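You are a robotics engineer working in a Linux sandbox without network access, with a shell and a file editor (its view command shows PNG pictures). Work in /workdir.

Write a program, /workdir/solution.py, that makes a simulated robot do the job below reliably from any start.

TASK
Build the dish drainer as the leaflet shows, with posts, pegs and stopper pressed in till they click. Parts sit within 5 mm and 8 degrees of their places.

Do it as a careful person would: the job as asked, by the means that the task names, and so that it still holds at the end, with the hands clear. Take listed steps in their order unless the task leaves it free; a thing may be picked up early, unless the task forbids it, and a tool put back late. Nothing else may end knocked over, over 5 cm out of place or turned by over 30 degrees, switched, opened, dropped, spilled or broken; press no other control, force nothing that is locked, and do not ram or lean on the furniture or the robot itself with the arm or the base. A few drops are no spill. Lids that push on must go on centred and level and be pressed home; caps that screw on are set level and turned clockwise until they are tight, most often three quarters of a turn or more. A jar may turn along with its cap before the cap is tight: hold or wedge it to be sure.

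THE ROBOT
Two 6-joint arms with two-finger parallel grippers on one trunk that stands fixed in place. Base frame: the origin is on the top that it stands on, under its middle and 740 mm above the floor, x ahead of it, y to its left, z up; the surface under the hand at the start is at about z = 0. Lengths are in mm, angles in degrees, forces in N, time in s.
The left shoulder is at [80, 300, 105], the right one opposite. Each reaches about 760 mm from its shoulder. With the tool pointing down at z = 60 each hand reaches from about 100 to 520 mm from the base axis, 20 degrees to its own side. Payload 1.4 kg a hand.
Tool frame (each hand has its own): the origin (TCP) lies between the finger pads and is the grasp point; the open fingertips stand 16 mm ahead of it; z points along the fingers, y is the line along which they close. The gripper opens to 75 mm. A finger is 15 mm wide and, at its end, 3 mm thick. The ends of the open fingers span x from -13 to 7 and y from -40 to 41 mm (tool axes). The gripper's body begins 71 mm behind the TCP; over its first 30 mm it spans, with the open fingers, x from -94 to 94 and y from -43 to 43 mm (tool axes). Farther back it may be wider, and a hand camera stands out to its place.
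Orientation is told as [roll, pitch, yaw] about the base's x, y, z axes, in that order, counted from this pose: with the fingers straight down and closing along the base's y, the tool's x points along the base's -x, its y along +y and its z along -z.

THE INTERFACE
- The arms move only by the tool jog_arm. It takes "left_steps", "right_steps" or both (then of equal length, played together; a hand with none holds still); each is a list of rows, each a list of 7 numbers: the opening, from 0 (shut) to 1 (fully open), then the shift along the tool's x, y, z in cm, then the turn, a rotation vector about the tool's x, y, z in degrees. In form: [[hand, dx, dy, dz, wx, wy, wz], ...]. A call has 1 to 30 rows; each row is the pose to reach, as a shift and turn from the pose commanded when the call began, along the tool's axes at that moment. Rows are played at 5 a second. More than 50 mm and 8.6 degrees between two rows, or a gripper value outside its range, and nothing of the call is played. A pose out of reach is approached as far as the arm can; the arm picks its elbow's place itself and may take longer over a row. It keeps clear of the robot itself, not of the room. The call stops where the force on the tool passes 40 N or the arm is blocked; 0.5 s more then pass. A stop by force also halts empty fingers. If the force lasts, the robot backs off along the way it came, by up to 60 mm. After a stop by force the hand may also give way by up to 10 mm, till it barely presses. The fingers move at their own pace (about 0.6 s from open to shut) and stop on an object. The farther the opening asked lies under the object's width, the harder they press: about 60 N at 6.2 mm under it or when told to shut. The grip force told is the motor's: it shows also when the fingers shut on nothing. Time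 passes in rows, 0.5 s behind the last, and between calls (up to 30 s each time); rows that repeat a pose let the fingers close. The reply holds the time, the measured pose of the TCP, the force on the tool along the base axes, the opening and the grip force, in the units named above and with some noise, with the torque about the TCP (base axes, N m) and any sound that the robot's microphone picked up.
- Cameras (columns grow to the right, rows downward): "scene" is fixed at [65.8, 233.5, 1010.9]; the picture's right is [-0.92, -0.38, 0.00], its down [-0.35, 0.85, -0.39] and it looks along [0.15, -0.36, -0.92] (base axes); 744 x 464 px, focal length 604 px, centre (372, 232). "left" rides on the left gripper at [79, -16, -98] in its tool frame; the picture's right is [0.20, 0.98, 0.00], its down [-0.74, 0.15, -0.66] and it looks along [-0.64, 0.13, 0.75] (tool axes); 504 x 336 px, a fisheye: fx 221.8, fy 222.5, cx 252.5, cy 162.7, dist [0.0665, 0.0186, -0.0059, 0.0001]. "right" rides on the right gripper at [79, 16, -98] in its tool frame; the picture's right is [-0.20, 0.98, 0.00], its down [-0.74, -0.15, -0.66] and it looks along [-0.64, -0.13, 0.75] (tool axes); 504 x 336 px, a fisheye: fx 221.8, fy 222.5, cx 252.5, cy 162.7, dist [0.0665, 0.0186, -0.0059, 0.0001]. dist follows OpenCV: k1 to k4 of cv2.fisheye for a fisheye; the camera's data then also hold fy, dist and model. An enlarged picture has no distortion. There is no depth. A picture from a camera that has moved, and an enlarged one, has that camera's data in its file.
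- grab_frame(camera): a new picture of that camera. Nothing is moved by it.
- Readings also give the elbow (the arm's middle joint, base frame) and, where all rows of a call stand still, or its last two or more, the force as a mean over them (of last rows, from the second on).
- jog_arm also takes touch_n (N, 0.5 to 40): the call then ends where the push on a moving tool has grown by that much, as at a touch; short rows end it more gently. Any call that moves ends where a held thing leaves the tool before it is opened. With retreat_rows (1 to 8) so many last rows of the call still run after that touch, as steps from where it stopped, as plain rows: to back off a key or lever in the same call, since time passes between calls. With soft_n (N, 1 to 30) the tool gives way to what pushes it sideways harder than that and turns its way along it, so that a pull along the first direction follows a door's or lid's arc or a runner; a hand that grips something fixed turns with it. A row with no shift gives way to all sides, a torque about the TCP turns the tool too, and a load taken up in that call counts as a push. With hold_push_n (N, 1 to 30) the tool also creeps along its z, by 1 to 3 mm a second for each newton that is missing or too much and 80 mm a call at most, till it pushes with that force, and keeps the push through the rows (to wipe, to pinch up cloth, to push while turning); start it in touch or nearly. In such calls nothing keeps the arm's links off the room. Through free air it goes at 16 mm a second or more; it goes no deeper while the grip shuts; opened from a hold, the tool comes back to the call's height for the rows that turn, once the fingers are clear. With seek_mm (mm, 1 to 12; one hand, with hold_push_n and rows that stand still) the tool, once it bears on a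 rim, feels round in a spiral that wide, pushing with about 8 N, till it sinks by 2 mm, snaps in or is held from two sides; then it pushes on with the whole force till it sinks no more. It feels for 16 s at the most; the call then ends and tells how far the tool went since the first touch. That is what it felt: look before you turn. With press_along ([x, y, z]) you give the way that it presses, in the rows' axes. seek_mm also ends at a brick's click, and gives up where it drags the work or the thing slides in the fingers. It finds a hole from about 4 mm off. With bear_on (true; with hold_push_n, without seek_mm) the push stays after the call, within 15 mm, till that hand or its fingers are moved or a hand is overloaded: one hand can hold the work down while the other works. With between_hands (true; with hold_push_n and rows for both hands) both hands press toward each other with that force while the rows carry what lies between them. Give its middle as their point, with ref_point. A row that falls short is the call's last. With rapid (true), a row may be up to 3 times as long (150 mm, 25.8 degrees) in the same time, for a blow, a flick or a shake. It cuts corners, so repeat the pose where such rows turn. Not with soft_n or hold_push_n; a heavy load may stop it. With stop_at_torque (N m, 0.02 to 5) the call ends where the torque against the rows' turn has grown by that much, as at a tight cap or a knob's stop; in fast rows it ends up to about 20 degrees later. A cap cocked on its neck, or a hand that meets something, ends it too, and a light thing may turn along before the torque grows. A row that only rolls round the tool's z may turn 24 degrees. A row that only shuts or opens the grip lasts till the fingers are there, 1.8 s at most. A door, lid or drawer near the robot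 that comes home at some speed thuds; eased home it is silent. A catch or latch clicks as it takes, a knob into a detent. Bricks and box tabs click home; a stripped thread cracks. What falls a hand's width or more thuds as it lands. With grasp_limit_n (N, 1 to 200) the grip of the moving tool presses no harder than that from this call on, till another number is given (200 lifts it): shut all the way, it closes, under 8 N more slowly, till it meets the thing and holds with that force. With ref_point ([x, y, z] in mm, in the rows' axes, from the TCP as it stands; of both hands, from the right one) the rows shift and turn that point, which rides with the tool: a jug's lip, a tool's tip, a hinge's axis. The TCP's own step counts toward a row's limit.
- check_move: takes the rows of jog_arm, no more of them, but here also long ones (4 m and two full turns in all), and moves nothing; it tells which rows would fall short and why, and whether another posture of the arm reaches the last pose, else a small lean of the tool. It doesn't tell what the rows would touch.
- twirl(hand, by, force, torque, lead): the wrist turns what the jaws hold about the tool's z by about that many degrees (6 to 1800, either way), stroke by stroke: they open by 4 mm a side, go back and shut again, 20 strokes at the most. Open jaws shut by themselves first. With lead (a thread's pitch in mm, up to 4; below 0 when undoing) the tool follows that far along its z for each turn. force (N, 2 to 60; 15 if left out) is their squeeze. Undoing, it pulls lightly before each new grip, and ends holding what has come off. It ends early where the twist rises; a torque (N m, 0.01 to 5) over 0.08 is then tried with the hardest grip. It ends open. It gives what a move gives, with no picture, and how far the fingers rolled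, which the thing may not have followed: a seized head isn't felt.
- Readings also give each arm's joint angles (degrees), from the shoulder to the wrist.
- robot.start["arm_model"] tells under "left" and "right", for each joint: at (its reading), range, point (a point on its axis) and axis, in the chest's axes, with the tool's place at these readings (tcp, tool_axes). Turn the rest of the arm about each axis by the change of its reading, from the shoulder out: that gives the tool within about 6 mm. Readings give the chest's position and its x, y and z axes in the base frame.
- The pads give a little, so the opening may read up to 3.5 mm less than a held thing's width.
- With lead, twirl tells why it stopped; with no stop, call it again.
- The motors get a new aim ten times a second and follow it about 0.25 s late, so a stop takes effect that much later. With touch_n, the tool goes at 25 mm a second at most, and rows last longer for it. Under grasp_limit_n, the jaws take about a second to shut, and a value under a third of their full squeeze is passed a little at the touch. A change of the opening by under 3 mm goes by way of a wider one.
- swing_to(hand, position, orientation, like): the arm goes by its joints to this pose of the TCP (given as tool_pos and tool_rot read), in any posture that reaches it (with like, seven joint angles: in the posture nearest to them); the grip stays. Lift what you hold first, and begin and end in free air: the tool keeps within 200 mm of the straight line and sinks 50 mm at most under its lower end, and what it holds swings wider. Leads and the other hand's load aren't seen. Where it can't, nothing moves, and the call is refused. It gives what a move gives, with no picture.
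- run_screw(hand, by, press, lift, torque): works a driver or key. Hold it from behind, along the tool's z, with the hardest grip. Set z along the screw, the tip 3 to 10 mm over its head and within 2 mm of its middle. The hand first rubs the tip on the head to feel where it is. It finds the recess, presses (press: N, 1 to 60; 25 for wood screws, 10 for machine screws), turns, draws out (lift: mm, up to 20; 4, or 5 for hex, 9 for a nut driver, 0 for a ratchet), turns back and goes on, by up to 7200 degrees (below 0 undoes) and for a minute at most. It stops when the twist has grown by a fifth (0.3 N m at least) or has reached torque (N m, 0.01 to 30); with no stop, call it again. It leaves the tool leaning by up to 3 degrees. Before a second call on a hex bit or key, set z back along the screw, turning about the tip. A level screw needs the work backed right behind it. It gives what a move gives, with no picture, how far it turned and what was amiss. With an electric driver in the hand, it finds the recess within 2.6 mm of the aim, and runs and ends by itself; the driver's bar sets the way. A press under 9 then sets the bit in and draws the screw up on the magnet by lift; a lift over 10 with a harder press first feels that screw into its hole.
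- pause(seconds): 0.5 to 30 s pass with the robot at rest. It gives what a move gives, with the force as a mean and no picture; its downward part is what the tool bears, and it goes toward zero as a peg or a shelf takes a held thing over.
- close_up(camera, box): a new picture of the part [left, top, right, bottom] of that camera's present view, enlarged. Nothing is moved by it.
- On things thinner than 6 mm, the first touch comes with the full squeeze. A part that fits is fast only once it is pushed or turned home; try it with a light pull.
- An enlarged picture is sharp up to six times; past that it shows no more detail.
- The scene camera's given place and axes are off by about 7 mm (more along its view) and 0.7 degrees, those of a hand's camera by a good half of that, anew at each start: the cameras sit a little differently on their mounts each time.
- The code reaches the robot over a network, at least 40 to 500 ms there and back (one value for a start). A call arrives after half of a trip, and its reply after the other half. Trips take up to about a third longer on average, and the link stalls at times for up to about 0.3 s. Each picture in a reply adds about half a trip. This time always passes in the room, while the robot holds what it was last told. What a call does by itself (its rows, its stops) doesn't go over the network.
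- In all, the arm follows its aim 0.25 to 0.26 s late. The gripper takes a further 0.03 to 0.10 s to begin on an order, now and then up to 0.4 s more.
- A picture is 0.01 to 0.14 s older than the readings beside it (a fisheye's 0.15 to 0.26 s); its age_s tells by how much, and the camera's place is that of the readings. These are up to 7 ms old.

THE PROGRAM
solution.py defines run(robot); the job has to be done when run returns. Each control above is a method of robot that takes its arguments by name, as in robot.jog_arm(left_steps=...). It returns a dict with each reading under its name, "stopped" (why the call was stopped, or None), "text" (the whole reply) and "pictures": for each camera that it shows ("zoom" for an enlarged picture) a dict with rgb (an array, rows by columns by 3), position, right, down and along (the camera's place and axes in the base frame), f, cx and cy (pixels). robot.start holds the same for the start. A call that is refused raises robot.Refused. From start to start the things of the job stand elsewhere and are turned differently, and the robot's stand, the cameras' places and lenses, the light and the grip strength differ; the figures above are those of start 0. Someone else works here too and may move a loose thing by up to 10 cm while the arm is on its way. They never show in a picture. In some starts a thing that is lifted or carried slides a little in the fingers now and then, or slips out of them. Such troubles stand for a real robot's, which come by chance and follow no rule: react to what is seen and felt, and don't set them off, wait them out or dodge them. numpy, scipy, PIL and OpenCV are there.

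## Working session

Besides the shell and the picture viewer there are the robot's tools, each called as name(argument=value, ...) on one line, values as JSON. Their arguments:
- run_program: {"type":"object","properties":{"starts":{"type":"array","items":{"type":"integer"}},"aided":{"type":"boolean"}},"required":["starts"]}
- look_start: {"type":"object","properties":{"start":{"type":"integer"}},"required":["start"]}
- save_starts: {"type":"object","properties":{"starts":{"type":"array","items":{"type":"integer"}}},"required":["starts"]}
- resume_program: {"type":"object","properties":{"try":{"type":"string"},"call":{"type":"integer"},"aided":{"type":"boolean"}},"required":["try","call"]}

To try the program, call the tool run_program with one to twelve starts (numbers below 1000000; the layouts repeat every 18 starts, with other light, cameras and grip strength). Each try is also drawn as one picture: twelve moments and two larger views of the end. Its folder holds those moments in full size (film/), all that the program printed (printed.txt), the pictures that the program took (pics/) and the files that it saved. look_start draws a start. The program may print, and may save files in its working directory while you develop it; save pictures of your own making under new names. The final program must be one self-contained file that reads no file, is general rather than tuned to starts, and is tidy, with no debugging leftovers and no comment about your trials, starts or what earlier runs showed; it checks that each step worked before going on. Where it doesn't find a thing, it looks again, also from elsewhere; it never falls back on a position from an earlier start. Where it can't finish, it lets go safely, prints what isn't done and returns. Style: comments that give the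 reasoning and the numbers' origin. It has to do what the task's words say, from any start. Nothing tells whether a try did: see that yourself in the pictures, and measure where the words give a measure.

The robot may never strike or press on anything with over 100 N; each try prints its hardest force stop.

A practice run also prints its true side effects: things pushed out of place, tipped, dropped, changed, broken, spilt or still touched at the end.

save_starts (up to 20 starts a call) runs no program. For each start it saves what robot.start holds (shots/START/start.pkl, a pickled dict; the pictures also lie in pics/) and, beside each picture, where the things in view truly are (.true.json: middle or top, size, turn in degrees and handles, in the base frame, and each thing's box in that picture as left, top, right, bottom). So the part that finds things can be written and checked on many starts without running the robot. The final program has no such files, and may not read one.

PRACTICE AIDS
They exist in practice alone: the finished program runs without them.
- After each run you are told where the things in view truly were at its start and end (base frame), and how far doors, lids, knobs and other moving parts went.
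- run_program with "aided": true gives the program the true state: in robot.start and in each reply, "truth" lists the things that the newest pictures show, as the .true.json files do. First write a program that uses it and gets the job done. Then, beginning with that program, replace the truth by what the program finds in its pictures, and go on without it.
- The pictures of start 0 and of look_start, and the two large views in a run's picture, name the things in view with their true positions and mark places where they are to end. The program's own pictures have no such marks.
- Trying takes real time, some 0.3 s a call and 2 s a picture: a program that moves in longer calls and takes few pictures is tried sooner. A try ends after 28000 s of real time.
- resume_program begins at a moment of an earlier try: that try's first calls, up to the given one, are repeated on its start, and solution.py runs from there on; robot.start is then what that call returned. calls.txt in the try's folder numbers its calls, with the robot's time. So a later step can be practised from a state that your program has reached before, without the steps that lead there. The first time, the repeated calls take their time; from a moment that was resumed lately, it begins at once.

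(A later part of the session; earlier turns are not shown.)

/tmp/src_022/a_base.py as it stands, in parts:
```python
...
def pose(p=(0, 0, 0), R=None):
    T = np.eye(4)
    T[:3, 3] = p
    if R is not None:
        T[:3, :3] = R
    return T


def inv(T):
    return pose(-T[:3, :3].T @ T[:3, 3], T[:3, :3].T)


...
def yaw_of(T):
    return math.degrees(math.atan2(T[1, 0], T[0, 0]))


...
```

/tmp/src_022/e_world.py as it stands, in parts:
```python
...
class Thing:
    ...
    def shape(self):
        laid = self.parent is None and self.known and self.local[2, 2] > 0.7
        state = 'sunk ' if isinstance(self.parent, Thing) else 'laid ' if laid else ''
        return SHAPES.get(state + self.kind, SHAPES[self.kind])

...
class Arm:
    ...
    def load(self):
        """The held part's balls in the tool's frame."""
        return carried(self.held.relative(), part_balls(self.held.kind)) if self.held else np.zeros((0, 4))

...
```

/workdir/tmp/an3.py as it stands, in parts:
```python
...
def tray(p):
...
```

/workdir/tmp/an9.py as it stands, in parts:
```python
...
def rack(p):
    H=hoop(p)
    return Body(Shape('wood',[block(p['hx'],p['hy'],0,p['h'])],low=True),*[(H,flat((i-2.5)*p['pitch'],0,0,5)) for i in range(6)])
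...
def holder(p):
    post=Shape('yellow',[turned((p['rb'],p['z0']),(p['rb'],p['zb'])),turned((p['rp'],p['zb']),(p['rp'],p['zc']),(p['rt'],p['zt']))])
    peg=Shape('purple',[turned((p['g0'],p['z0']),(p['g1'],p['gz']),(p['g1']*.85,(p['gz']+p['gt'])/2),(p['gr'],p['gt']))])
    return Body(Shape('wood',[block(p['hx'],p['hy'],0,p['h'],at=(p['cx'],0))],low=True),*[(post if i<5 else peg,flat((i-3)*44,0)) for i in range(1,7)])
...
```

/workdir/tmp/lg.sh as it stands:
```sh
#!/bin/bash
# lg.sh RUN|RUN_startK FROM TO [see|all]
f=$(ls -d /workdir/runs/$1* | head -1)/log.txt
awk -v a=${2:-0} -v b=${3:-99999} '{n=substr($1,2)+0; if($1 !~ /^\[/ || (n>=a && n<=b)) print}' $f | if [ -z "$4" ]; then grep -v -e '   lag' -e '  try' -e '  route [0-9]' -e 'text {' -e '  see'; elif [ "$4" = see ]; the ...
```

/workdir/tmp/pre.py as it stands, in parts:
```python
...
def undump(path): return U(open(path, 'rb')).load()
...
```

```bash
cd /workdir && python3 - <<'EOF'
import cv2, numpy as np
a=cv2.imread('runs/023_start19/st/fit0012.jpg'); b=cv2.imread('runs/023_start19/st/fit0015.jpg')
print(a.shape,b.shape)
b=b[200:900,0:1000]
cv2.imwrite('tmp/a.png',np.hstack([cv2.resize(a,None,fx=700/a.shape[0],fy=700/a.shape[0]),b]))
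EOF
cat src/c_parts.py | sed -n 1,169p
```

```text
(672, 1008, 3) (928, 1488, 3)


# ---------------------------------------------------------------- the kit
# All sizes are in mm, measured in close-ups. A part's origin is the middle of its foot, z is up.
# On the tray, x runs along its length towards the cups.

TRAY_TOP = 21.0   # top of the sockets and of the two hole strips
TRAY_CORNERS = [(sx * 143.0, sy * 83.0) for sx in (1, -1) for sy in (1, -1)]
TRAY_BOSSES = [(51.0, y) for y in (48.0, 0.0, -48.0)]
TRAY_SLOTS = [-118.0 + 27.0 * i for i in range(6)]
TRAY_POCKETS = [(104.0, 34.0), (104.0, -34.0)]
LEG = 40.0        # half the distance between a hoop's legs
PLUG = 14.0       # length of the plug under a post, a peg, the stopper or a hoop's leg
SHOULDER = 61.0   # height of a seated post's shoulder, which carries the rails
PIN_TOP = 92.0
RAIL = 14.0       # a rail's height; it is 18 wide
LEAFLET_LEAN = 31.5
JAR_LID = 105.0   # mean height of the lids of the neighbouring kit's jars
HOLDER_PLACES = [flat(-132 + 44 * i, 0, z=7) for i in range(7)]  # one empty hole, four posts, two pegs
RACK_PLACES = [flat(-90 + 36 * i, 0, z=7) for i in range(6)]
# The leaflet's steps 2 to 8. The hoops go in from the right, so that the hand has room on its left.
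SEATS = ([('stopper', flat(*TRAY_BOSSES[1], z=7))]
         + [('hoop', flat(x, 0, z=7)) for x in TRAY_SLOTS[::-1]]
         + [('post', flat(*at, z=7)) for at in TRAY_CORNERS]
         + [('peg', flat(*at, z=7)) for at in TRAY_BOSSES[::2]]
         + [('cup', flat(*at, z=5)) for at in TRAY_POCKETS]
         + [('long rail', flat(0, y, 0, SHOULDER)) for y in (83, -83)]
         + [('short rail', flat(x, 0, 90, SHOULDER + RAIL)) for x in (143, -143)])
# How far each part goes down from where it meets its hole or pin.
DEPTH = {'stopper': PLUG, 'post': PLUG, 'peg': PLUG, 'hoop': PLUG, 'cup': 12.0,
         'long rail': PIN_TOP - SHOULDER, 'short rail': PIN_TOP - SHOULDER - RAIL}
PLUGGED = ('stopper', 'post', 'peg')
RAILS = {'long rail': 308.0, 'short rail': 188.0}  # lengths; the holes are 11 from the ends
STEADY = ('cup', *RAILS)  # these can be stood on the table
# The points that have to find a hole or a pin, and how far off they may be: the hole's mouth less the tip.
TIPS = {kind: np.zeros((1, 3)) for kind in PLUGGED}
TIPS.update({'hoop': np.array([[0, LEG, 0], [0, -LEG, 0]]), 'cup': np.array([[20, 24, 0], [-20, -24, 0]])})
TIPS.update({kind: np.array([[s * (length / 2 - 11), 0, 0] for s in (1, -1)]) for kind, length in RAILS.items()})
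CATCH = {'stopper': 2.2, 'post': 2.2, 'peg': 2.2, 'hoop': 1.6, 'cup': 2.2, 'long rail': 2.3, 'short rail': 2.3}
# How a part stands in its hole or on its pins: a hoop may lean sideways, a cup may turn a little.
IN_HOLE = {kind: spread((0.4, 0.4, 0.3), (0.7, 0.7, 0)) for kind in PLUGGED}
IN_HOLE.update({'hoop': spread((0.4, 0.35, 0.3), (0.25, 2.5, 0.4)), 'cup': spread((1.2, 1.2, 0.3), (0.4, 0.4, 2))})
CLICKED = spread((0.15, 0.15, 0.1), (0.2, 0.2, 0))
IN_HOLE.update({kind: spread((0.6, 0.6, 0.4), (1.0, 0.3, 0.3)) for kind in RAILS})


def lying(height, middle, turn):
    """A part turned over, with the point `middle` up its axis at that height above the origin."""
    return pose((0, 0, height), turn) @ pose((0, 0, -middle))


# The ways in which a part comes to rest after a fall.
FALLEN = {
    'stopper': [lying(10, 20, ry(100.4)), lying(19, 19, ry(180))],
    'post': [lying(8, 42, ry(90))], 'peg': [lying(7.9, 53, ry(91))], 'hoop': [lying(5, 42, ry(90))],
    'cup': [lying(22, 40, ry(88)), lying(26, 40, ry(88) @ rz(90)), lying(40, 40, ry(180))],
    **dict.fromkeys(RAILS, [lying(9, RAIL / 2, rx(90))]),
}


def tray_shape():
    faces = []
    for y in (LEG, -LEG):
        faces.append(oblong(79.5, 9, TRAY_TOP, at=(-50.5, y)))
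        faces += [ring(4.5, TRAY_TOP, at=(x, y))[::-1] for x in TRAY_SLOTS]
    for at in TRAY_POCKETS:
        faces += [oblong(24.8, 28.8, 16.9, at=at), oblong(22.25, 26.25, 16.9, at=at)[::-1]]
    for at in TRAY_CORNERS + TRAY_BOSSES:
        faces += [ring(10.4, TRAY_TOP, at=at), ring(5.95, TRAY_TOP, at=at)[::-1]]
    hull = np.vstack([oblong(155, 95, 0, 11.5), oblong(159.8, 99.9, 16.5, 11.5)])
    return Shape('teal', [hull], [(face, 'teal top') for face in faces], low=True)


def arch(*half):
    """A hoop's centre line from its one half, given as (y, z) pairs."""
    return np.array([(0, y, z) for y, z in half] + [(0, -y, z) for y, z in half[::-1]], float)


def hoop_shape():
    path = arch((LEG, 15.3), (LEG, 40), (39.9, 52), (37.1, 61), (33, 67.2), (28.2, 71.4), (20, 74.9), (10, 75.5))
    a = np.arange(12)[:, None] * np.pi / 6
    rings = [p + 4.85 * (np.cos(a) * [1, 0, 0] + np.sin(a) * np.cross(d, [1, 0, 0]))
             for p, d in zip(path, unit(np.gradient(path, axis=0)))]
    tips = [turned((3, 0), (3.7, 2.5), (3.7, 15.3)) + [0, y, 0] for y in (LEG, -LEG)]
    return Shape('white', [np.vstack(rings[i:i + 2]) for i in range(len(rings) - 1)] + tips)


def rail_shape(length, outline):
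    holes = [ring(4.85, RAIL, at=(s * (length / 2 - 11), 0))[::-1] for s in (1, -1)]
    faces = [oblong(length / 2, 8.95, RAIL)] + holes
    return Shape('white', [block(length / 2, 9, 0, RAIL)], [(face, 'white') for face in faces], outline)


def board_shape(hx, hy, height, radius, holes):
    faces = [oblong(hx, hy, height)] + [ring(radius, height, at=at)[::-1] for at in holes]
    return Shape('wood', [block(hx, hy, 0, height)], [(face, 'wood') for face in faces], outline=False, low=True)


def cup_shape():
    wall = np.vstack([oblong(18.7, 22.8, 0, 5), oblong(20.5, 24.6, 2.5, 7), oblong(23.1, 27, 79, 7), oblong(22.1, 26, 80, 6)])
    return Shape('pink', [wall], [(oblong(20.6, 24.6, 78.8, 5)[::-1], 'pink top')])


PLUG_PIECE = turned((3.8, 0), (5, 1.9), (5, PLUG))
SHAPES = {
    'tray': tray_shape(),
    'rack': board_shape(106, 53, 20, 4.5, [(T[0, 3], y) for T in RACK_PLACES for y in (LEG, -LEG)]),
    'holder': board_shape(150, 18, 21, 5.5, [T[:2, 3] for T in HOLDER_PLACES]),
    'stopper': Shape('black', [PLUG_PIECE, turned((10.5, PLUG), (10.5, 18)), turned((7.2, 18), (7.2, 36), (6, 38))]),
    'hoop': hoop_shape(),
    'post': Shape('yellow', [PLUG_PIECE, turned((8, PLUG), (8, 54)), turned((4.1, 54), (4.1, 82), (2.5, 85))]),
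    'peg': Shape('purple', [PLUG_PIECE, turned((8.5, PLUG), (7, 99.5), (6, 103), (2.8, 105.8))]),
    'cup': cup_shape(),
    **{kind: rail_shape(length, True) for kind, length in RAILS.items()},
    **{'laid ' + kind: rail_shape(length, False) for kind, length in RAILS.items()},  # its sides are as grey as the table
    'jar': Shape('blue', [turned((31, 0), (31, 105), (25, 110))]),
    'leaflet': Shape('paper', [block(0.5, 210, 0, 297) @ ry(LEAFLET_LEAN).T], low=True),  # A3
}
# What shows of a part that stands in a hole.
SHAPES.update({'sunk ' + kind: Shape(SHAPES[kind].colour,
                                     [np.maximum(p, [-np.inf, -np.inf, DEPTH[kind]]) for p in SHAPES[kind].pieces],
                                     SHAPES[kind].faces) for kind in PLUGGED + ('hoop', 'cup')})


def finger_pieces(opening):
    """The two fingers in the tool's frame, as the hand camera sees them."""
    tip = np.array([[6.4, -0.1, 14.5], [6.3, 3, 15.6], [-5.4, 0, 14.6], [-5, 3.7, 16]])
    waist = np.array([[6.2, 8, -12], [9.7, 1, -12.1], [-29.4, 0.7, -12.1]])
    root = np.array([[-56.8, 3.1, -58], [6, 27.4, -58], [-10.9, 2, -58], [-58.9, 30, -58]])
    return [(np.vstack(p) + [0, opening / 2, 0]) * [1, side, 1]
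            for side in (1, -1) for p in ((tip, waist), (waist, root))]


# For keeping clear of them, things are sets of rounded boxes: (pose, half sizes, radius).

def slab(centre, half, r=0.0, R=None):
    return pose(centre, R), np.array(half, float) - r, r


def rod(a, b, r):
    a, b = np.array(a, float), np.array(b, float)
    z = unit(b - a)
    x = unit(np.cross(z, [0.3, 0.9, 0.1]))
    return slab((a + b) / 2, [r, r, r + np.linalg.norm(b - a) / 2], r, np.stack([x, np.cross(z, x), z], 1))


def rods(path, r):
    return [rod(a, b, r) for a, b in zip(path, path[1:])]


SOLIDS = {
    'tray': [slab((0, 0, 2), (158, 98, 2))] + [slab((*at, 9), (25, 29, 8)) for at in TRAY_POCKETS]
            + [slab((*at, 11), (10.4, 10.4, 10), 5) for at in TRAY_CORNERS + TRAY_BOSSES]
            + [piece for s in (1, -1) for piece in (slab((s * 157.5, 0, 9), (2.5, 100, 8)),
                                                    slab((0, s * 97.5, 9), (160, 2.5, 8)),
                                                    slab((-50.5, s * LEG, 11), (79.5, 9, 10)))],
    'rack': [slab((0, 0, 10), (106, 53, 10))],
    'holder': [slab((0, 0, 10.5), (150, 18, 10.5))],
    'stopper': [rod((0, 0, 5), (0, 0, 12), 5), rod((0, 0, 20), (0, 0, 31), 7.2)]
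               + rods(ring(8.5, 16, 8)[[*range(8), 0]], 2),
    'hoop': rods(arch((LEG, 5), (LEG, 55), (33, 68), (20, 75)), 5),
    'post': [rod((0, 0, 5), (0, 0, 12), 5), rod((0, 0, 20), (0, 0, 48), 8), rod((0, 0, 54), (0, 0, 81), 4)],
    'peg': [rod((0, 0, 5), (0, 0, 12), 5), rod((0, 0, 20), (0, 0, 98), 8)],
    'cup': [slab((s * 21.5, 0, 40), (1.5, 27, 40), 1.5) for s in (1, -1)]
           + [slab((0, s * 25.5, 40), (23, 1.5, 40), 1.5) for s in (1, -1)],
    **{kind: [slab((0, 0, 7), (length / 2, 9, 7), 3)] for kind, length in RAILS.items()},
    'jar': [slab((0, 0, 50), (19, 32, 62), 12, rz(turn)) for turn in (0, 60, 120)],
    'leaflet': [slab(ry(LEAFLET_LEAN) @ [20, 0, 150], (22, 212, 150), 0, ry(LEAFLET_LEAN))],
}
```

View /workdir/tmp/a.png

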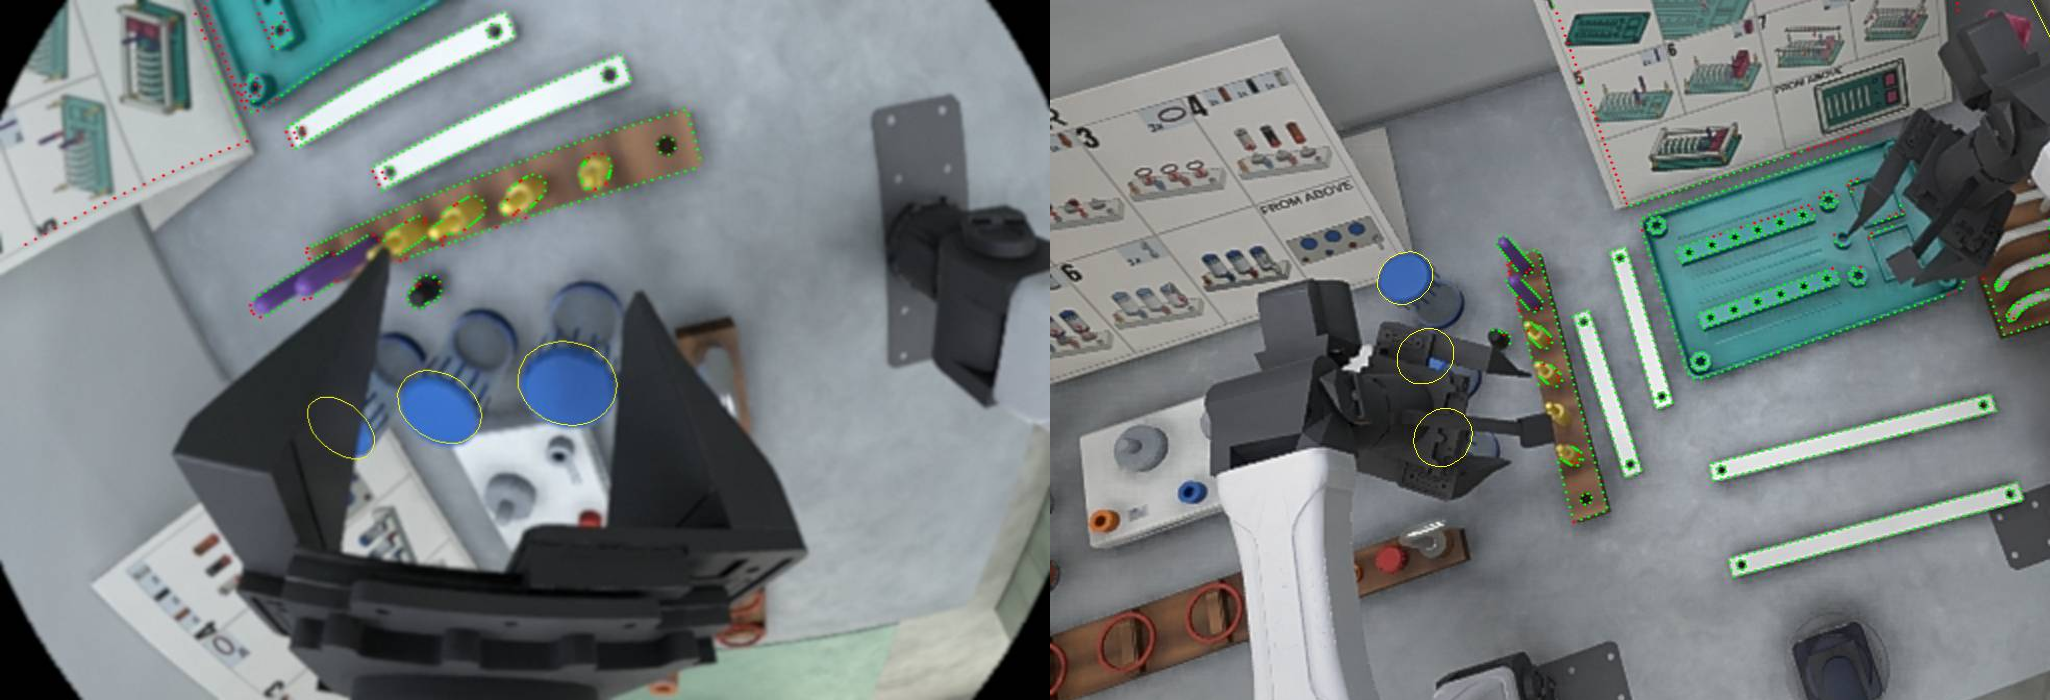

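```bash
cd /workdir && tmp/lg.sh 023_start20 0 45 | head -30; python3 - <<'EOF'
import pickle
L=pickle.load(open('/workdir/tmp/layouts.pkl','rb'))
print([ (i,round(L[i]['wall'])) for i in range(18)])
EOF
for s in 18 19 20 22 41 24; do grep -h '  wall' runs/023_start$s/log.txt | cut -c1-140; done; ls runs/023_start20/st | head -3
```

```text
[0 1]   wall [] 0.012
[8 18]   wall [] 0.012
[8 33]  look at [ 123. -567.   10.] ['long rail', 'long rail', 'cup', 'cup']
[8 35]  look at [ 204. -417.   10.] ['long rail', 'long rail', 'cup', 'cup']
[12 60]  look at [ 282. -630.   10.] ['long rail', 'long rail']
[12 60]  look at [ 196.44 -218.5     5.74] ['long rail', 'long rail']
[14 69]  look at [ 432. -645.   10.] ['long rail', 'long rail']
[14 69]  look at [  33. -477.   10.] ['long rail', 'long rail']
[14 70]  look at [  39. -654.   10.] ['long rail', 'long rail']
[14 71]  look at [ 42. 126.  10.] ['long rail', 'long rail']
[17 86]  look at [ 174. -669.   10.] ['long rail', 'long rail']
[17 86]  look at [ 201.24 -220.14    5.34] ['long rail', 'long rail']
[25 117] PLAN stopper right 0.0 [ 0.  0. 38.] [ 0.17  0.   -0.98] [119.43 -25.04   0.05] [ 0. -0.  1.] 
[25 117]  near 2.1 28.1
[27 126]  pre [-3.23  3.96 -1.39 -0.81 -0.56  0.16]
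[28 128]  at [-0.81 -0.19 -0.21  0.02 -0.14 -0.19] [0.4 0.  0.6]
[29 129]  shut 14.1 [-0.95 -0.17 -0.27 -0.08 -0.14 -0.24] [1.3 2.6 4.6]
[30 131]  put cost [0.]
[30 131]  near 2.0 14.0
[33 147]  tips [[-1.3, 2.0, 29.7]] 0.7
[34 150]  aim  [[0.3, 0.5, 18.4]]
[35 152]  tips [[0.2, 0.3, 18.6]] 0.7
[36 157]  pushed [[0.4, 0.0, -0.8]] [-0.1  0.   3.5] True
[36 157]  in [[0.4, 0.0, -0.8]] [-0.1  0.   3.5] True
[39 161] MARK done 0 stopper
[40 163]   review scene cup 0.4 35
[40 168] TROUBLE no way to take the hoop
[40 168] MARK trouble
[(0, -495), (1, -492), (2, -594), (3, -744), (4, -747), (5, -642), (6, -696), (7, -592), (8, -447), (9, -594), (10, -447), (11, -698), (12, -495), (13, -693), (14, -444), (15, -693), (16, -694), (17, -648)]
[0 1]   wall [array([ 100., -494.,    0.]), array([ 500., -490.,    0.])] 0.030363956623607215
[8 19]   wall [array([ 100., -495.,    0.]), array([ 500., -495.,    0.])] 0.03856702951284555
[0 2]   wall [array([ 100. , -508.5,    0. ]), array([ 500. , -508.5,    0. ])] 0.03547423346000805
[8 21]   wall [array([ 100., -510.,    0.]), array([ 500., -510.,    0.])] 0.04338643254046459
[0 1]   wall [] 0.012
[8 18]   wall [] 0.012
[0 1]   wall [array([ 100., -733.,    0.]), array([ 500., -737.,    0.])] 0.03461582416511444
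[8 19]   wall [array([ 100., -732.,    0.]), array([ 500., -732.,    0.])] 0.035476715210451176
[0 2]   wall [array([ 100., -605.,    0.]), array([ 500., -601.,    0.])] 0.015059087743630281
[8 20]   wall [array([ 100., -605.,    0.]), array([ 500., -601.,    0.])] 0.017586792338618915
[0 1]   wall [array([ 100., -705.,    0.]), array([ 500., -705.,    0.])] 0.038088810503782336
[8 20]   wall [array([ 100., -705.,    0.]), array([ 500., -705.,    0.])] 0.03999199924698795
fit0008.jpg
fit0012.jpg
fit0014.jpg
```

View /workdir/runs/023_start20/st/fit0008.jpg

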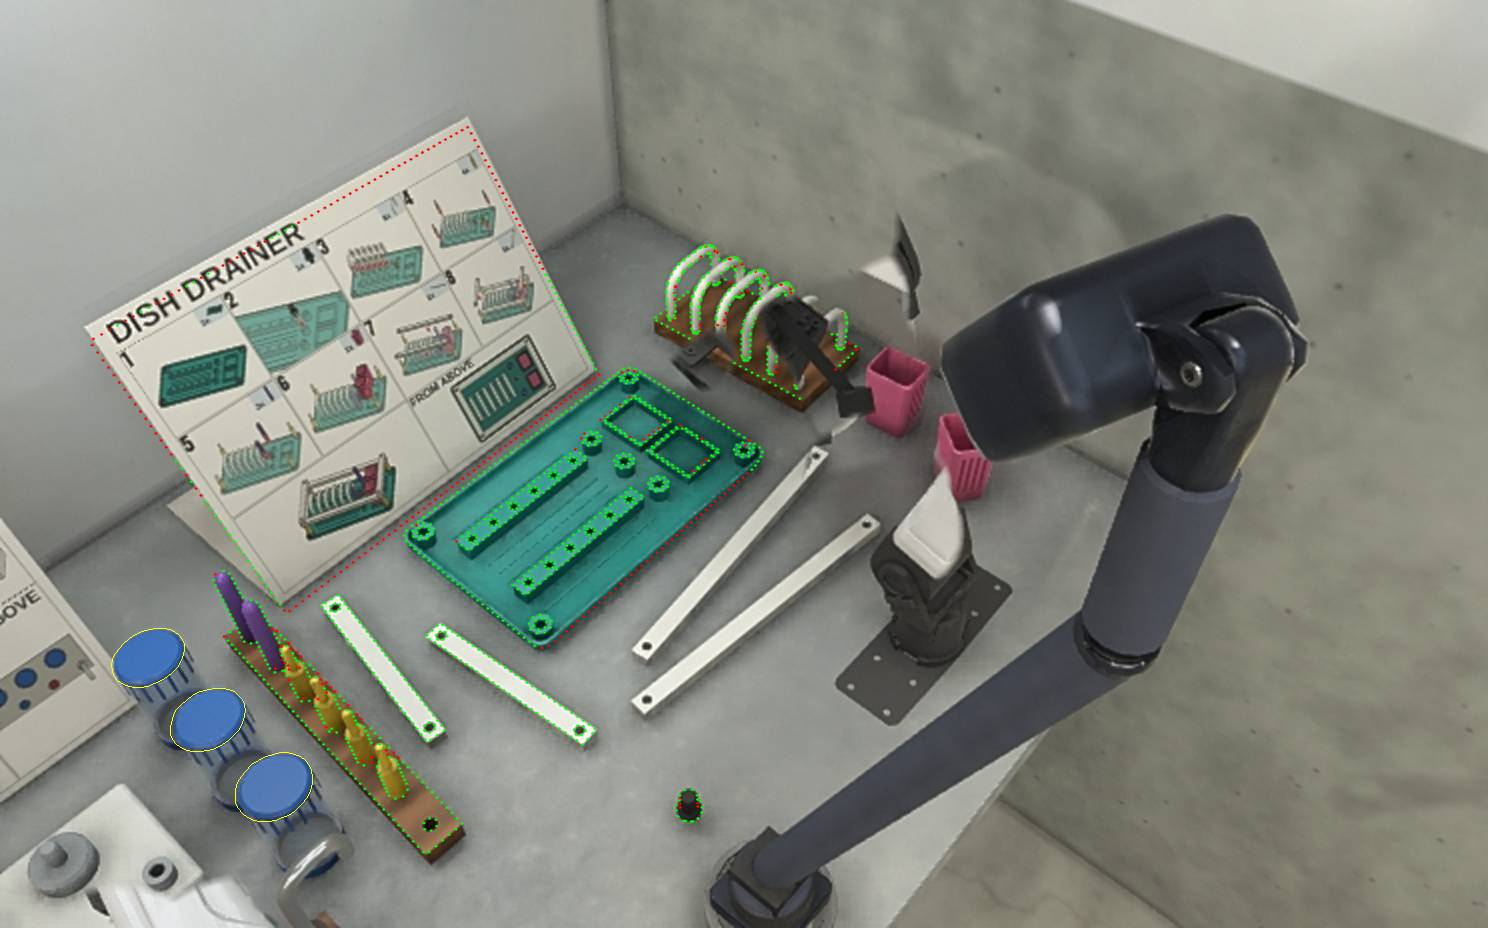

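```bash
cd /workdir && cat tmp/t5.py; cat > tmp/w1.py <<'EOF'
exec(open('/workdir/tmp/pre.py').read())
log=lambda *a:None
for d in sorted(glob.glob('/workdir/runs/02*')):
    js=sorted(glob.glob(d+'/st/job*.pkl'))
    if not js: continue
    try: job=undump(js[min(3,len(js)-1)])
    except Exception as e: print(d,e); continue
    w=job.world
    try: print(d[-11:], 'wall',np.round([p[1] for p in w.wall]),'jars',np.round(np.array(w.jars)[:,:2]).tolist(),'holder',np.round(w.holder.pose()[:2,3]),'rack',np.round(w.rack.pose()[:2,3]), 'leaf',np.round(w.leaflet.pose()[:2,3]))
    except Exception as e: print(d,e)
EOF
python3 tmp/w1.py
```

```text
# regression of the finder on the start scene pictures
exec(open('/workdir/tmp/pre.py').read())
log=lambda *a:None
import time
names={'tray':'drip tray','cup':'cutlery cup','long rail':'long rail','short rail':'short rail','hoop':'plate hoop','post':'corner post'}
for i in map(int,sys.argv[1:]) if sys.argv[1:] else range(18):
    s=start(i); rb=types.SimpleNamespace(start=s); job=Job(rb); w=job.world; t0=time.time()
    sh=Shot(w,'scene',s['pictures']['scene']); find_wall(w,sh); job.take_stock(sh); T=truth(i); bad=[]
    for t in w.known():
        if t.kind in names:
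            d=min([np.linalg.norm(np.array(x['centre'][:2])-t.pose()[:2,3]) for x in T if x['name']==names[t.kind]]+[999])
            if d>35: bad.append((t.kind,round(d)))
    st=w.all('stopper')[0]
    print(i,'missing',job.missing(),'far',bad,'stopper',st.known and st.pose()[:2,3],'wall',w.wall,round(time.time()-t0,1),flush=True)
/workdir/runs/020_start25 'World' object has no attribute 'wall_rays'
021_start30 wall [-497. -508.] jars [[330.0, 285.0], [421.0, 278.0], [501.0, 280.0]] holder [387. 170.] rack [ 359. -382.] leaf [ 533. -130.]
022_start21 wall [-744. -740.] jars [[364.0, 47.0], [449.0, 47.0], [274.0, 45.0]] holder [328. -53.] rack [ 365. -595.] leaf [ 491. -394.]
022_start23 wall [-639. -644.] jars [[275.0, 146.0], [365.0, 147.0], [441.0, 142.0]] holder [387.  32.] rack [ 300. -541.] leaf [ 486. -260.]
022_start28 wall [-443. -446.] jars [[326.0, 341.0], [414.0, 338.0], [500.0, 339.0]] holder [456. 201.] rack [ 471. -349.] leaf [520. -64.]
023_start18 wall [-494. -491.] jars [[323.0, 297.0], [494.0, 295.0], [403.0, 292.0]] holder [320. 194.] rack [ 395. -374.] leaf [ 547. -153.]
023_start19 wall [-495. -491.] jars [[484.0, 293.0], [313.0, 291.0], [397.0, 290.0]] holder [358. 190.] rack [ 352. -341.] leaf [ 535. -147.]
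023_start20 wall [] jars [[421.0, 194.0], [336.0, 191.0], [505.0, 190.0]] holder [398. 116.] rack [ 449. -500.] leaf [ 531. -143.]
023_start22 wall [-737. -726.] jars [[436.0, 57.0], [265.0, 51.0], [350.0, 56.0]] holder [368. -14.] rack [ 357. -624.] leaf [ 484. -366.]
023_start24 wall [-695. -703.] jars [[506.0, 85.0], [334.0, 90.0], [419.0, 90.0]] holder [309.   5.] rack [ 402. -606.] leaf [ 533. -303.]
023_start41 wall [-634. -635.] jars [[438.0, 153.0], [355.0, 149.0], [270.0, 149.0]] holder [382.  38.] rack [ 308. -539.] leaf [ 509. -241.]
```

```bash
cd /workdir && cat > tmp/w2.py <<'EOF'
exec(open('/workdir/tmp/pre.py').read())
import re
log=lambda *a:None
for d in sys.argv[1:]:
    d=glob.glob('/workdir/runs/'+d+'*')[0]
    marks=[(int(m.group(1)),m.group(2)) for m in re.finditer(r'\[(\d+) \d+\] MARK done (.*)',open(d+'/log.txt').read())]
    out=[]
    for n,name in marks[:22]:
        w=undump(d+'/st/job%04d.pkl'%n).world
        if w.tray.known: T=inv(w.holder.pose())@w.tray.pose() if 0 else w.tray.pose(); out.append('%s:%.0f,%.0f,%.1f'%(name.split()[0],T[0,3],T[1,3],yaw_of(T)))
    print(d[-11:],' '.join(out))
EOF
python3 tmp/w2.py 023_start18 023_start19 023_start20 023_start24 022_start28; grep -n -e TROUBLE -e LOST -e STOP -e WIDER runs/023_start{18,22,41,24}/log.txt | cut -c1-200 | head -70
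```

```text
023_start18 0:409,-107,-92.6 1:408,-108,-92.5 2:408,-108,-92.5 3:408,-108,-92.7 4:407,-108,-92.6 5:407,-108,-92.6 6:408,-110,-93.0 7:408,-110,-93.0 8:407,-112,-93.1 9:408,-110,-92.9 10:410,-113,-92.8 11:407,-110,-93.2 12:423,-106,-91.8 13:422,-104,-91.5 14:421,-105,-91.6 15:423,-105,-91.8 16:421,-106,-91.7 17:421,-105,-91.7 18:422,-105,-91.7
023_start19 0:410,-106,-89.5 1:410,-105,-89.7 2:410,-105,-89.7 3:411,-105,-89.7 4:411,-105,-89.9 5:411,-105,-89.8 6:411,-105,-89.7 7:409,-107,-89.4 8:410,-105,-89.4 9:413,-107,-89.5 10:413,-107,-89.5 11:410,-107,-89.6 12:423,-106,-88.8 13:423,-104,-88.9 14:423,-104,-88.9 0:424,-104,-88.5 10:424,-104,-88.5
023_start20 0:425,-212,-90.0 1:425,-212,-90.0 2:425,-212,-90.0 3:425,-212,-90.0 4:425,-212,-90.0 5:425,-212,-90.0 6:425,-212,-90.0 7:427,-212,-89.8 8:426,-213,-90.1 9:425,-211,-90.0 10:424,-212,-90.1 11:426,-212,-90.2 12:437,-212,-89.4 13:451,-206,-87.2 14:451,-206,-87.2 15:451,-206,-87.2 16:452,-208,-87.2 1:452,-208,-87.1 2:452,-208,-87.1 3:452,-208,-87.1 4:452,-208,-87.1 5:452,-208,-87.1
023_start24 0:407,-316,-88.6 1:407,-323,-89.6 2:407,-323,-89.6 3:407,-322,-89.5 4:407,-322,-89.5 5:407,-322,-89.6 6:406,-322,-89.7 7:408,-322,-89.4 8:406,-322,-89.4 9:406,-322,-89.4 10:405,-323,-89.2 11:405,-322,-89.2 12:405,-322,-89.3 13:405,-323,-89.6 14:406,-324,-89.6 15:412,-323,-91.8 16:412,-323,-91.8 2:412,-322,-91.9 15:412,-323,-91.9
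022_start28 0:402,-73,-89.4 1:402,-74,-89.6 2:402,-74,-89.6 3:401,-74,-89.5 4:401,-73,-89.5 5:401,-73,-89.6 6:401,-73,-89.6 7:401,-74,-89.4 8:403,-74,-89.3 9:402,-75,-89.4 10:400,-75,-89.8 11:403,-75,-89.2 12:409,-79,-89.4 13:408,-81,-89.2 14:408,-81,-89.3 15:408,-80,-89.3 16:408,-80,-89.3 17:407,-79,-89.1 18:408,-80,-89.1
runs/023_start18/log.txt:444:[230 849]   WIDER tray 0.27 109
runs/023_start18/log.txt:505:[260 975]   WIDER cup 0.7 94
runs/023_start18/log.txt:642:[331 1263]   WIDER short rail 0.89 87
runs/023_start18/log.txt:679:[351 1339]   WIDER short rail 0.93 113
runs/023_start41/log.txt:75:[22 96]   WIDER stopper 0.67 30
runs/023_start41/log.txt:623:[335 1195]   WIDER short rail 0.92 71
runs/023_start41/log.txt:682:[366 1313]   WIDER short rail 0.67 44
runs/023_start24/log.txt:608:[302 1067] TROUBLE something holds the right arm back
runs/023_start24/log.txt:615:[311 1085]   WIDER long rail 0.03 2
runs/023_start24/log.txt:621:[313 1090] TROUBLE not where it was: long rail
runs/023_start24/log.txt:750:[352 1260]   WIDER long rail 0.85 58
runs/023_start24/log.txt:761:[356 1276] TROUBLE something holds the right arm back
runs/023_start24/log.txt:768:[365 1293]   WIDER long rail 0.62 33
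runs/023_start24/log.txt:778:[369 1306] TROUBLE something holds the right arm back
runs/023_start24/log.txt:786:[378 1324] TROUBLE not where it was: long rail
runs/023_start24/log.txt:898:[408 1438]   WIDER long rail 0.81 80
runs/023_start24/log.txt:906:[412 1448]   WIDER long rail 0.4 41
runs/023_start24/log.txt:911:[414 1454]   STOP stops so far: 1, the hardest at 75 N / stopped in row 6 (right hand): the force on the tool passed its limit at 75 N (the readings are from after the sto
runs/023_start24/log.txt:912:[415 1455] TROUBLE stopped in row 6 (right hand): the force on the tool passed its limit at 75 N (the readings are from after the stop); the commanded pose is now the meas
runs/023_start24/log.txt:915:[422 1464]   WIDER long rail 0.36 19
runs/023_start24/log.txt:932:[428 1489]   WIDER long rail 0.75 55
runs/023_start24/log.txt:945:[432 1509]   WIDER long rail 0.83 69
runs/023_start24/log.txt:971:[443 1551]   WIDER long rail 0.62 89
runs/023_start24/log.txt:989:[453 1589]   WIDER long rail 0.7 45
runs/023_start24/log.txt:999:[456 1597] TROUBLE no room to set in the long rail
runs/023_start24/log.txt:1003:[457 1600]   WIDER long rail 0.0 0
runs/023_start24/log.txt:1006:[457 1600]   WIDER short rail 0.41 24
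runs/023_start24/log.txt:1082:[490 1712]   WIDER long rail 0.75 57
runs/023_start24/log.txt:1104:[499 1734] TROUBLE the fingers missed the long rail
runs/023_start24/log.txt:1137:[521 1793] TROUBLE no way to take the long rail
runs/023_start24/log.txt:1139:[528 1801] TROUBLE no way to take the long rail
runs/023_start24/log.txt:1141:[535 1809] TROUBLE no way to take the long rail
runs/023_start24/log.txt:1143:[542 1817] TROUBLE no way to take the long rail
runs/023_start24/log.txt:1145:[548 1824] TROUBLE no way to take the long rail
runs/023_start24/log.txt:1147:[553 1830] TROUBLE no way to take the long rail
```

```bash
cd /workdir && tmp/lg.sh 023_start18 214 242 all | cut -c1-210; tmp/lg.sh 023_start19 340 362 see | cut -c1-210
```

```text
[214 786]    lag [ 0.13  0.19 -0.18  0.15  0.2   0.02] [ 1.  1.  1. -1.  1.  1.] band [0.03 0.25 0.1  0.45 0.31 0.46] bias [-0.01 -0.13 -0.08 -0.07  0.02  0.06] [ 0.3 -0.7  1.8]
[214 786]  aim  [[-0.4, 0.3, 18.2]]
[215 788]   see right tray 0.77 302 [-0.08 -0.31 -0.27 -0.07 -0.04  0.  ] [ 407.34 -110.5    -1.02] True
[215 788]  tips [[-0.6, -0.0, 18.7]] 1.11
[216 796]   text {'hold_push_n': 5, 'press_along': [0.6683597053661798, -0.0008791077016515731, 0.743837705022058]} | 
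[216 796]  pushed [[-1.3, 0.1, 6.3]] [-3.  -1.5  7. ] False
[217 801]   text {'hold_push_n': 20, 'press_along': [0.6698581348895115, -0.000549141715633458, 0.7424889073688045]} | heard: snap
[217 801]  in [[14.4, -2.1, -0.8]] [-5.5 -1.9 15.6] True
[220 806] MARK done 11 peg
[221 808]   review scene tray 0.58 787
[221 809] PLAN peg left 2.0 [ 0.  0. 68.] [ 0.57  0.   -0.82] [454.03 199.11   6.28] [ 0.01 -0.01  1.  ] 
[221 809]  near 2.3 19.7
[221 809]   route 1 0.0 19.7 [40.   19.71]
[222 814]    lag [-0.17  0.12 -0.79  0.58  0.02 -0.18] [-1.  1.  1. -1. -1. -1.] band [0.03 0.29 0.39 0.45 0.37 0.48] bias [ 0.04 -0.24 -0.1  -0.17 -0.02 -0.05] [-2.2  1.1 -0.9]
[223 816]   see left holder 0.89 125 [ 0.84  1.86 -0.05 -0.01 -0.    0.94] [322.29 196.11   0.65] True
[223 816]   see left peg 1.0 65 [ 0.04  0.19 -0.24  0.1  -0.21  0.02] [454.28 202.54   6.15] True
[223 817]  pre [-2.25  2.29 -1.96 -0.53 -0.27 -0.72]
[224 820]    lag [-0.   -0.05  0.23 -0.38 -0.06 -0.05] [ 1.  1.  1. -1.  1.  1.] band [0.06 0.32 0.28 0.34 0.36 0.52] bias [-0.02 -0.19 -0.3   0.03 -0.01 -0.11] [ 0.9 -0.2  2.1]
[224 820]  at [ 0.09  0.02  0.42 -0.04 -0.16 -0.04] [ 0.9 -0.2  2.1]
[225 822]  shut 14.0 [-0.08 -0.22  0.43 -0.08 -0.11  0.04] [ 2.  -0.8  3.4]
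[226 824]  put cost [0.03]
[226 824]  near 3.0 14.0
[226 824]   route 1 0.0 6.8 [ 6.84 40.  ]
[227 830]   route 3 0.0 14.0 [15.41 14.  ]
[229 846]    lag [ 0.17  0.24 -0.19 -0.33  0.15  0.41] [-1.  1.  1.  1. -1. -1.] band [0.06 0.31 0.33 0.41 0.35 0.51] bias [-0.02 -0.21 -0.22 -0.1  -0.03 -0.13] [ 0.9 -0.7  1.7]
[230 849]   WIDER tray 0.27 109
[230 849]   see left tray 0.6 221 [-6.29 16.05  0.95  0.21  0.21  1.56] [ 423.07 -105.38   -0.44] True
[230 849]   see left peg 0.9 46 [ 0.68 -0.14  0.11 -0.14 -0.14  0.  ] [ 354.   -158.45   34.87] True
[230 849]  tips [[-11.1, -16.7, 28.1]] 0.99
[231 857]    lag [-0.12 -0.13  0.52 -0.23 -0.2  -0.11] [ 1. -1.  1. -1.  1.  1.] band [0.03 0.36 0.29 0.35 0.32 0.43] bias [ 0.04 -0.13 -0.29 -0.21  0.02  0.02] [ 3.8 -7.1  1.1]
[231 857]  aim  [[0.9, 0.5, 19.5]]
[232 860]   see left tray 0.76 327 [ 1.31 -0.98  0.34  0.12 -0.04 -0.28] [ 422.66 -105.89   -0.44] True
[232 860]  tips [[1.2, 2.1, 19.1]] 0.94
[233 866]    lag [-0.01  0.28 -0.16  0.01  0.18  0.06] [ 1. -1.  1. -1.  1.  1.] band [0.03 0.36 0.29 0.35 0.32 0.43] bias [ 0.04 -0.13 -0.29 -0.21  0.02  0.02] [ 1.1 -3.1  0.1]
[233 866]  aim  [[-0.4, 0.6, 19.6]]
[234 868]   see left tray 0.76 307 [ 0.11  0.05 -0.09  0.03 -0.02 -0.03] [ 422.7  -105.94   -0.49] True
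[234 868]  tips [[-0.3, 0.8, 19.7]] 0.93
[235 877]   text {'hold_push_n': 5, 'press_along': [0.5900749168157361, -0.010554362743461698, 0.8072795042437171]} | 
[235 877]  pushed [[0.1, 0.4, 4.6]] [-0.7 -0.4  2.7] False
[236 881]   text {'hold_push_n': 20, 'press_along': [0.5900940534170829, -0.010548927274785718, 0.8072655871862422]} | heard: snap
[236 881]  in [[-0.2, 0.2, -4.5]] [-4.1  4.6 19.6] True
[239 889] MARK done 12 peg
[240 892] PLAN cup right 1.6 [21.5 -0.  79. ] [ 0.    0.21 -0.98] [125.02 -26.01   0.03] [0. 0. 1.] 
[240 892]  near 1.8 18.7
[240 892]   route 1 0.0 14.2 [14.23 32.32]
[241 897]   route 1 0.0 18.0 [40.   18.73]
[242 901]    lag [-0.25 -0.06  0.13  0.14 -0.15 -0.44] [ 1.  1.  1. -1.  1.  1.] band [0.06 0.29 0.06 0.42 0.35 0.46] bias [ 0.03 -0.06 -0.15 -0.02  0.09  0.07] [ 0.7 -0.6  0.8]
[340 1039] MARK done 11 peg
[341 1041] PLAN peg left 2.0 [ 0.  0. 68.] [ 0.57  0.   -0.82] [493.85 189.38   5.88] [ 0.01 -0.01  1.  ] 
[341 1041]  near 2.2 17.0
[343 1048]   see left holder 0.88 122 [-0.27  0.6  -0.17 -0.02  0.07  0.5 ] [361.72 194.26   0.29] True
[343 1048]   see left peg 1.0 64 [ 0.13  0.1  -0.38  0.08 -0.04  0.01] [493.95 190.89   5.71] True
[343 1048]  pre [ 0.73  1.02  0.41 -0.26 -0.14 -0.45]
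[344 1052]  at [ 1.28 -1.46 -0.84  0.23 -0.05  0.07] [-4.8  1.5 -0.5]
[345 1054]  shut 13.8 [ 1.89 -1.44 -1.07  0.24 -0.01  0.09] [-4.3  0.7  0.2]
[346 1056]  put cost [0.01]
[346 1056]  near 2.9 14.0
[350 1086]   see left tray 0.55 247 [-2.65 15.57  3.57  0.37 -0.18  1.01] [ 422.02 -105.65   -0.61] True
[350 1086]   see left peg 0.9 47 [ 0.28 -0.52  0.03 -0.49 -0.08 -0.  ] [ 357.3  -158.45   29.68] True
[350 1086]  tips [[-8.6, -15.8, 22.8]] 0.97
[351 1094]  aim  [[3.1, 0.4, 20.9]]
[352 1096]   see left tray 0.68 264 [-0.91  1.6   0.47  0.01  0.07  0.14] [ 422.62 -105.58   -0.59] True
[352 1097]  tips [[2.8, -0.9, 20.7]] 0.95
[353 1103]  aim  [[0.5, -0.1, 19.4]]
[354 1105]   see left tray 0.66 251 [ 0.11  1.09  0.61  0.03 -0.03  0.11] [ 422.92 -105.69   -0.58] True
[354 1105]  tips [[-0.1, -0.1, 19.0]] 0.95
[355 1114]   text {'hold_push_n': 5, 'press_along': [0.6004086332201314, -0.021556712624014915, 0.7994027653789917]} | 
[355 1114]  pushed [[0.5, -0.5, 5.3]] [ 2.6 -4.8  6.4] False
[356 1119]   text {'hold_push_n': 20, 'press_along': [0.6018253891250438, -0.021687817878649998, 0.7983331632596458]} | heard: snap
[356 1119]  in [[3.2, -0.5, -4.3]] [-2.4  4.2 19.5] True
[359 1126] MARK done 12 peg
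[360 1129] PLAN cup right 4.3 [ 0.  25.5 79. ] [ 0.41  0.   -0.91] [ 138.21 -405.16    0.26] [-0. -0.  1.] 
[360 1129]  near 1.4 17.3
[362 1136]   see right cup 0.89 119 [-2.26  1.31  1.53 -0.15  0.22 -0.08] [ 135.73 -405.98    0.35] True
[362 1136]  pre [-1.22 -5.   -1.75  0.16 -0.36 -0.03]
```

```bash
cd /workdir && tmp/lg.sh 023_start24 294 316 all | cut -c1-210;  tmp/lg.sh 023_start24 317 415 | cut -c1-210 | grep -v 'look at'
```

```text
[296 1043]    lag [ 0.12  0.29 -0.42  0.26  0.03  0.02] [-1. -1. -1.  1. -1. -1.] band [0.04 0.17 0.12 0.38 0.35 0.55] bias [-0.02 -0.08  0.04 -0.14 -0.1   0.05] [ 0.9 -0.2 -2.1]
[297 1045]   see right tray 0.78 126 [ 0.15  0.36  0.41  0.11  0.03 -0.05] [ 405.79 -323.53   -0.56] True
[297 1045]   see right cup 0.62 77 [-0.67  0.45  0.1  -0.28 -0.11  0.48] [ 373.07 -427.13    4.44] True
[297 1045] MARK done 14 cup
[298 1049] PLAN long rail right 8.1 [-111.2     0.     19.86] [-0.5   0.   -0.87] [ 224.42 -329.46   -0.06] [ 0. -0.  1.] 
[298 1049]  near 1.0 17.3
[298 1049]   route 3 0.0 15.1 [15.05 17.27]
[299 1056]    lag [ 0.26 -0.19  0.22  0.11 -0.02  0.15] [ 1.  1. -1. -1. -1.  1.] band [0.03 0.11 0.2  0.43 0.34 0.54] bias [ 0.02  0.02 -0.11 -0.05 -0.09  0.06] [-1.4  0.4 -0.1]
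[300 1058]   see right long rail 1.0 61 [-0.1   2.39 -1.21  0.38  0.1   0.07] [ 261.94 -331.88   -0.26] True
[300 1058]   see right long rail 0.91 86 [-0.15  0.15  0.01 -0.    0.01  0.13] [ 224.08 -329.79   -0.03] True
[300 1059]  pre [ 0.34 -3.12  1.36  0.64 -0.09  0.08]
[301 1063]    lag [-0.39  0.3   0.07  0.    0.89 -0.61] [ 1.  1.  1. -1. -1.  1.] band [0.08 0.08 0.16 0.41 0.35 0.57] bias [ 0.12 -0.05 -0.03 -0.01 -0.09  0.11] [-0.7 -1.   1.1]
[301 1063]  at [-3.72 -0.93  0.75  0.24 -0.78 -0.13] [-0.7 -1.   1.1]
[302 1067]    lag [ 0.33 -0.08  0.31 -1.92  5.18  0.99] [ 1.  1.  1. -1. -1.  1.] band [0.03 0.14 0.17 0.4  0.23 0.46] bias [-0.02  0.06 -0.01 -0.01  0.11 -0.09] [-2.1 -4.6 13.9]
[302 1067] TROUBLE something holds the right arm back
[302 1067] MARK trouble
[309 1079] PLAN long rail right 8.5 [-125.1     0.     19.86] [-0.5   0.   -0.87] [ 224.08 -329.79   -0.03] [0. 0. 1.] 
[309 1079]  near 1.0 19.7
[309 1079]   route 1 0.0 19.7 [29.18 19.74]
[310 1083]    lag [-0.03  0.01 -0.06 -0.15  0.25  0.33] [ 1.  1.  1. -1.  1.  1.] band [0.03 0.14 0.17 0.4  0.23 0.46] bias [-0.02  0.06 -0.01 -0.01  0.11 -0.09] [-0.7 -0.5  1.1]
[311 1085]   see right short rail 1.0 40 [-0.63  1.14  0.18  0.08  0.02  0.11] [ 393.86 -126.08   -0.22] True
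[311 1085]   WIDER long rail 0.03 2
[311 1085]   see right long rail 0.57 34 [  0.25 -14.67  -0.06   0.01   0.     1.05] [ 238.72 -329.91   -0.1 ] True
[311 1085]  pre [-0.35 14.52 -0.28  0.38 -0.27 -0.79]
[312 1087]    lag [-0.08 -0.34  0.22  0.17 -0.16 -0.32] [ 1.  1. -1. -1.  1.  1.] band [0.03 0.14 0.16 0.44 0.28 0.52] bias [-0.03  0.06 -0.03 -0.06  0.19  0.02] [-2.6 -0.4 -1.4]
[313 1089]   see right short rail 1.0 46 [-0.27  0.36 -0.02  0.   -0.    0.06] [ 393.84 -126.08   -0.22] True
[313 1089]   see right long rail 0.42 34 [ 0.   -0.13 -0.01 -0.   -0.02  0.19] [ 238.71 -329.91   -0.1 ] False
[313 1090] TROUBLE not where it was: long rail
[313 1090] MARK trouble
[352 1260]   WIDER long rail 0.85 58
[352 1261] PLAN long rail right 10.1 [-125.1     0.     19.86] [-0.5   0.   -0.87] [ 261.84 -332.16   -0.21] [ 0. -0.  1.] 
[352 1261]  near 0.9 11.9
[355 1272]  pre [ 0.37  1.21 -1.07 -0.22 -0.07 -0.33]
[356 1276] TROUBLE something holds the right arm back
[356 1276] MARK trouble
[363 1287] PLAN long rail right 10.2 [-139.      0.     19.86] [-0.5   0.   -0.87] [ 261.76 -332.39   -0.22] [ 0. -0.  1.] 
[363 1287]  near 1.0 19.7
[365 1293]   WIDER long rail 0.62 33
[365 1293]  pre [ 9.8  -0.13  6.99  0.2  -0.16 -0.3 ]
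[367 1298]  pre [ 0.42  1.11 -0.76 -0.15 -0.1   0.02]
[368 1302]  at [-3.06 -3.22  1.19  1.   -1.42  0.28] [ 3.6 -0.8  5.9]
[369 1306] TROUBLE something holds the right arm back
[369 1306] MARK trouble
[376 1318] PLAN long rail right 9.8 [-111.2     0.     19.86] [-0.5   0.   -0.87] [ 262.17 -319.4    -0.55] [0. 0. 1.] 
[376 1318]  near 1.8 19.6
[378 1324] TROUBLE not where it was: long rail
[378 1324] MARK trouble
[404 1424] PLAN long rail right 35.1 [-59.57  10.     7.  ] [ 0. -1. -0.] [ 224.91 -298.15   -5.7 ] [ 0.99 -0.04  0.1 ] 
[404 1424]  near 2.7 7.6
[408 1438]   WIDER long rail 0.81 80
[408 1438]  pre [  7.37   1.44  13.41   2.43 -11.07   0.28]
[410 1443]  pre [-1.53 -8.6  20.63 -5.1  -3.2  -1.05]
[412 1448]   WIDER long rail 0.4 41
[412 1449]  pre [ 0.91 -6.58 -4.33 -6.53  0.95 -0.83]
[414 1454]   STOP stops so far: 1, the hardest at 75 N / stopped in row 6 (right hand): the force on the tool passed its limit at 75 N (the readings are from after the stop); the commanded pose is now the measu
[415 1455] TROUBLE stopped in row 6 (right hand): the force on the tool passed its limit at 75 N (the readings are from after the stop); the commanded pose is now the measured one
[415 1455] MARK trouble
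```

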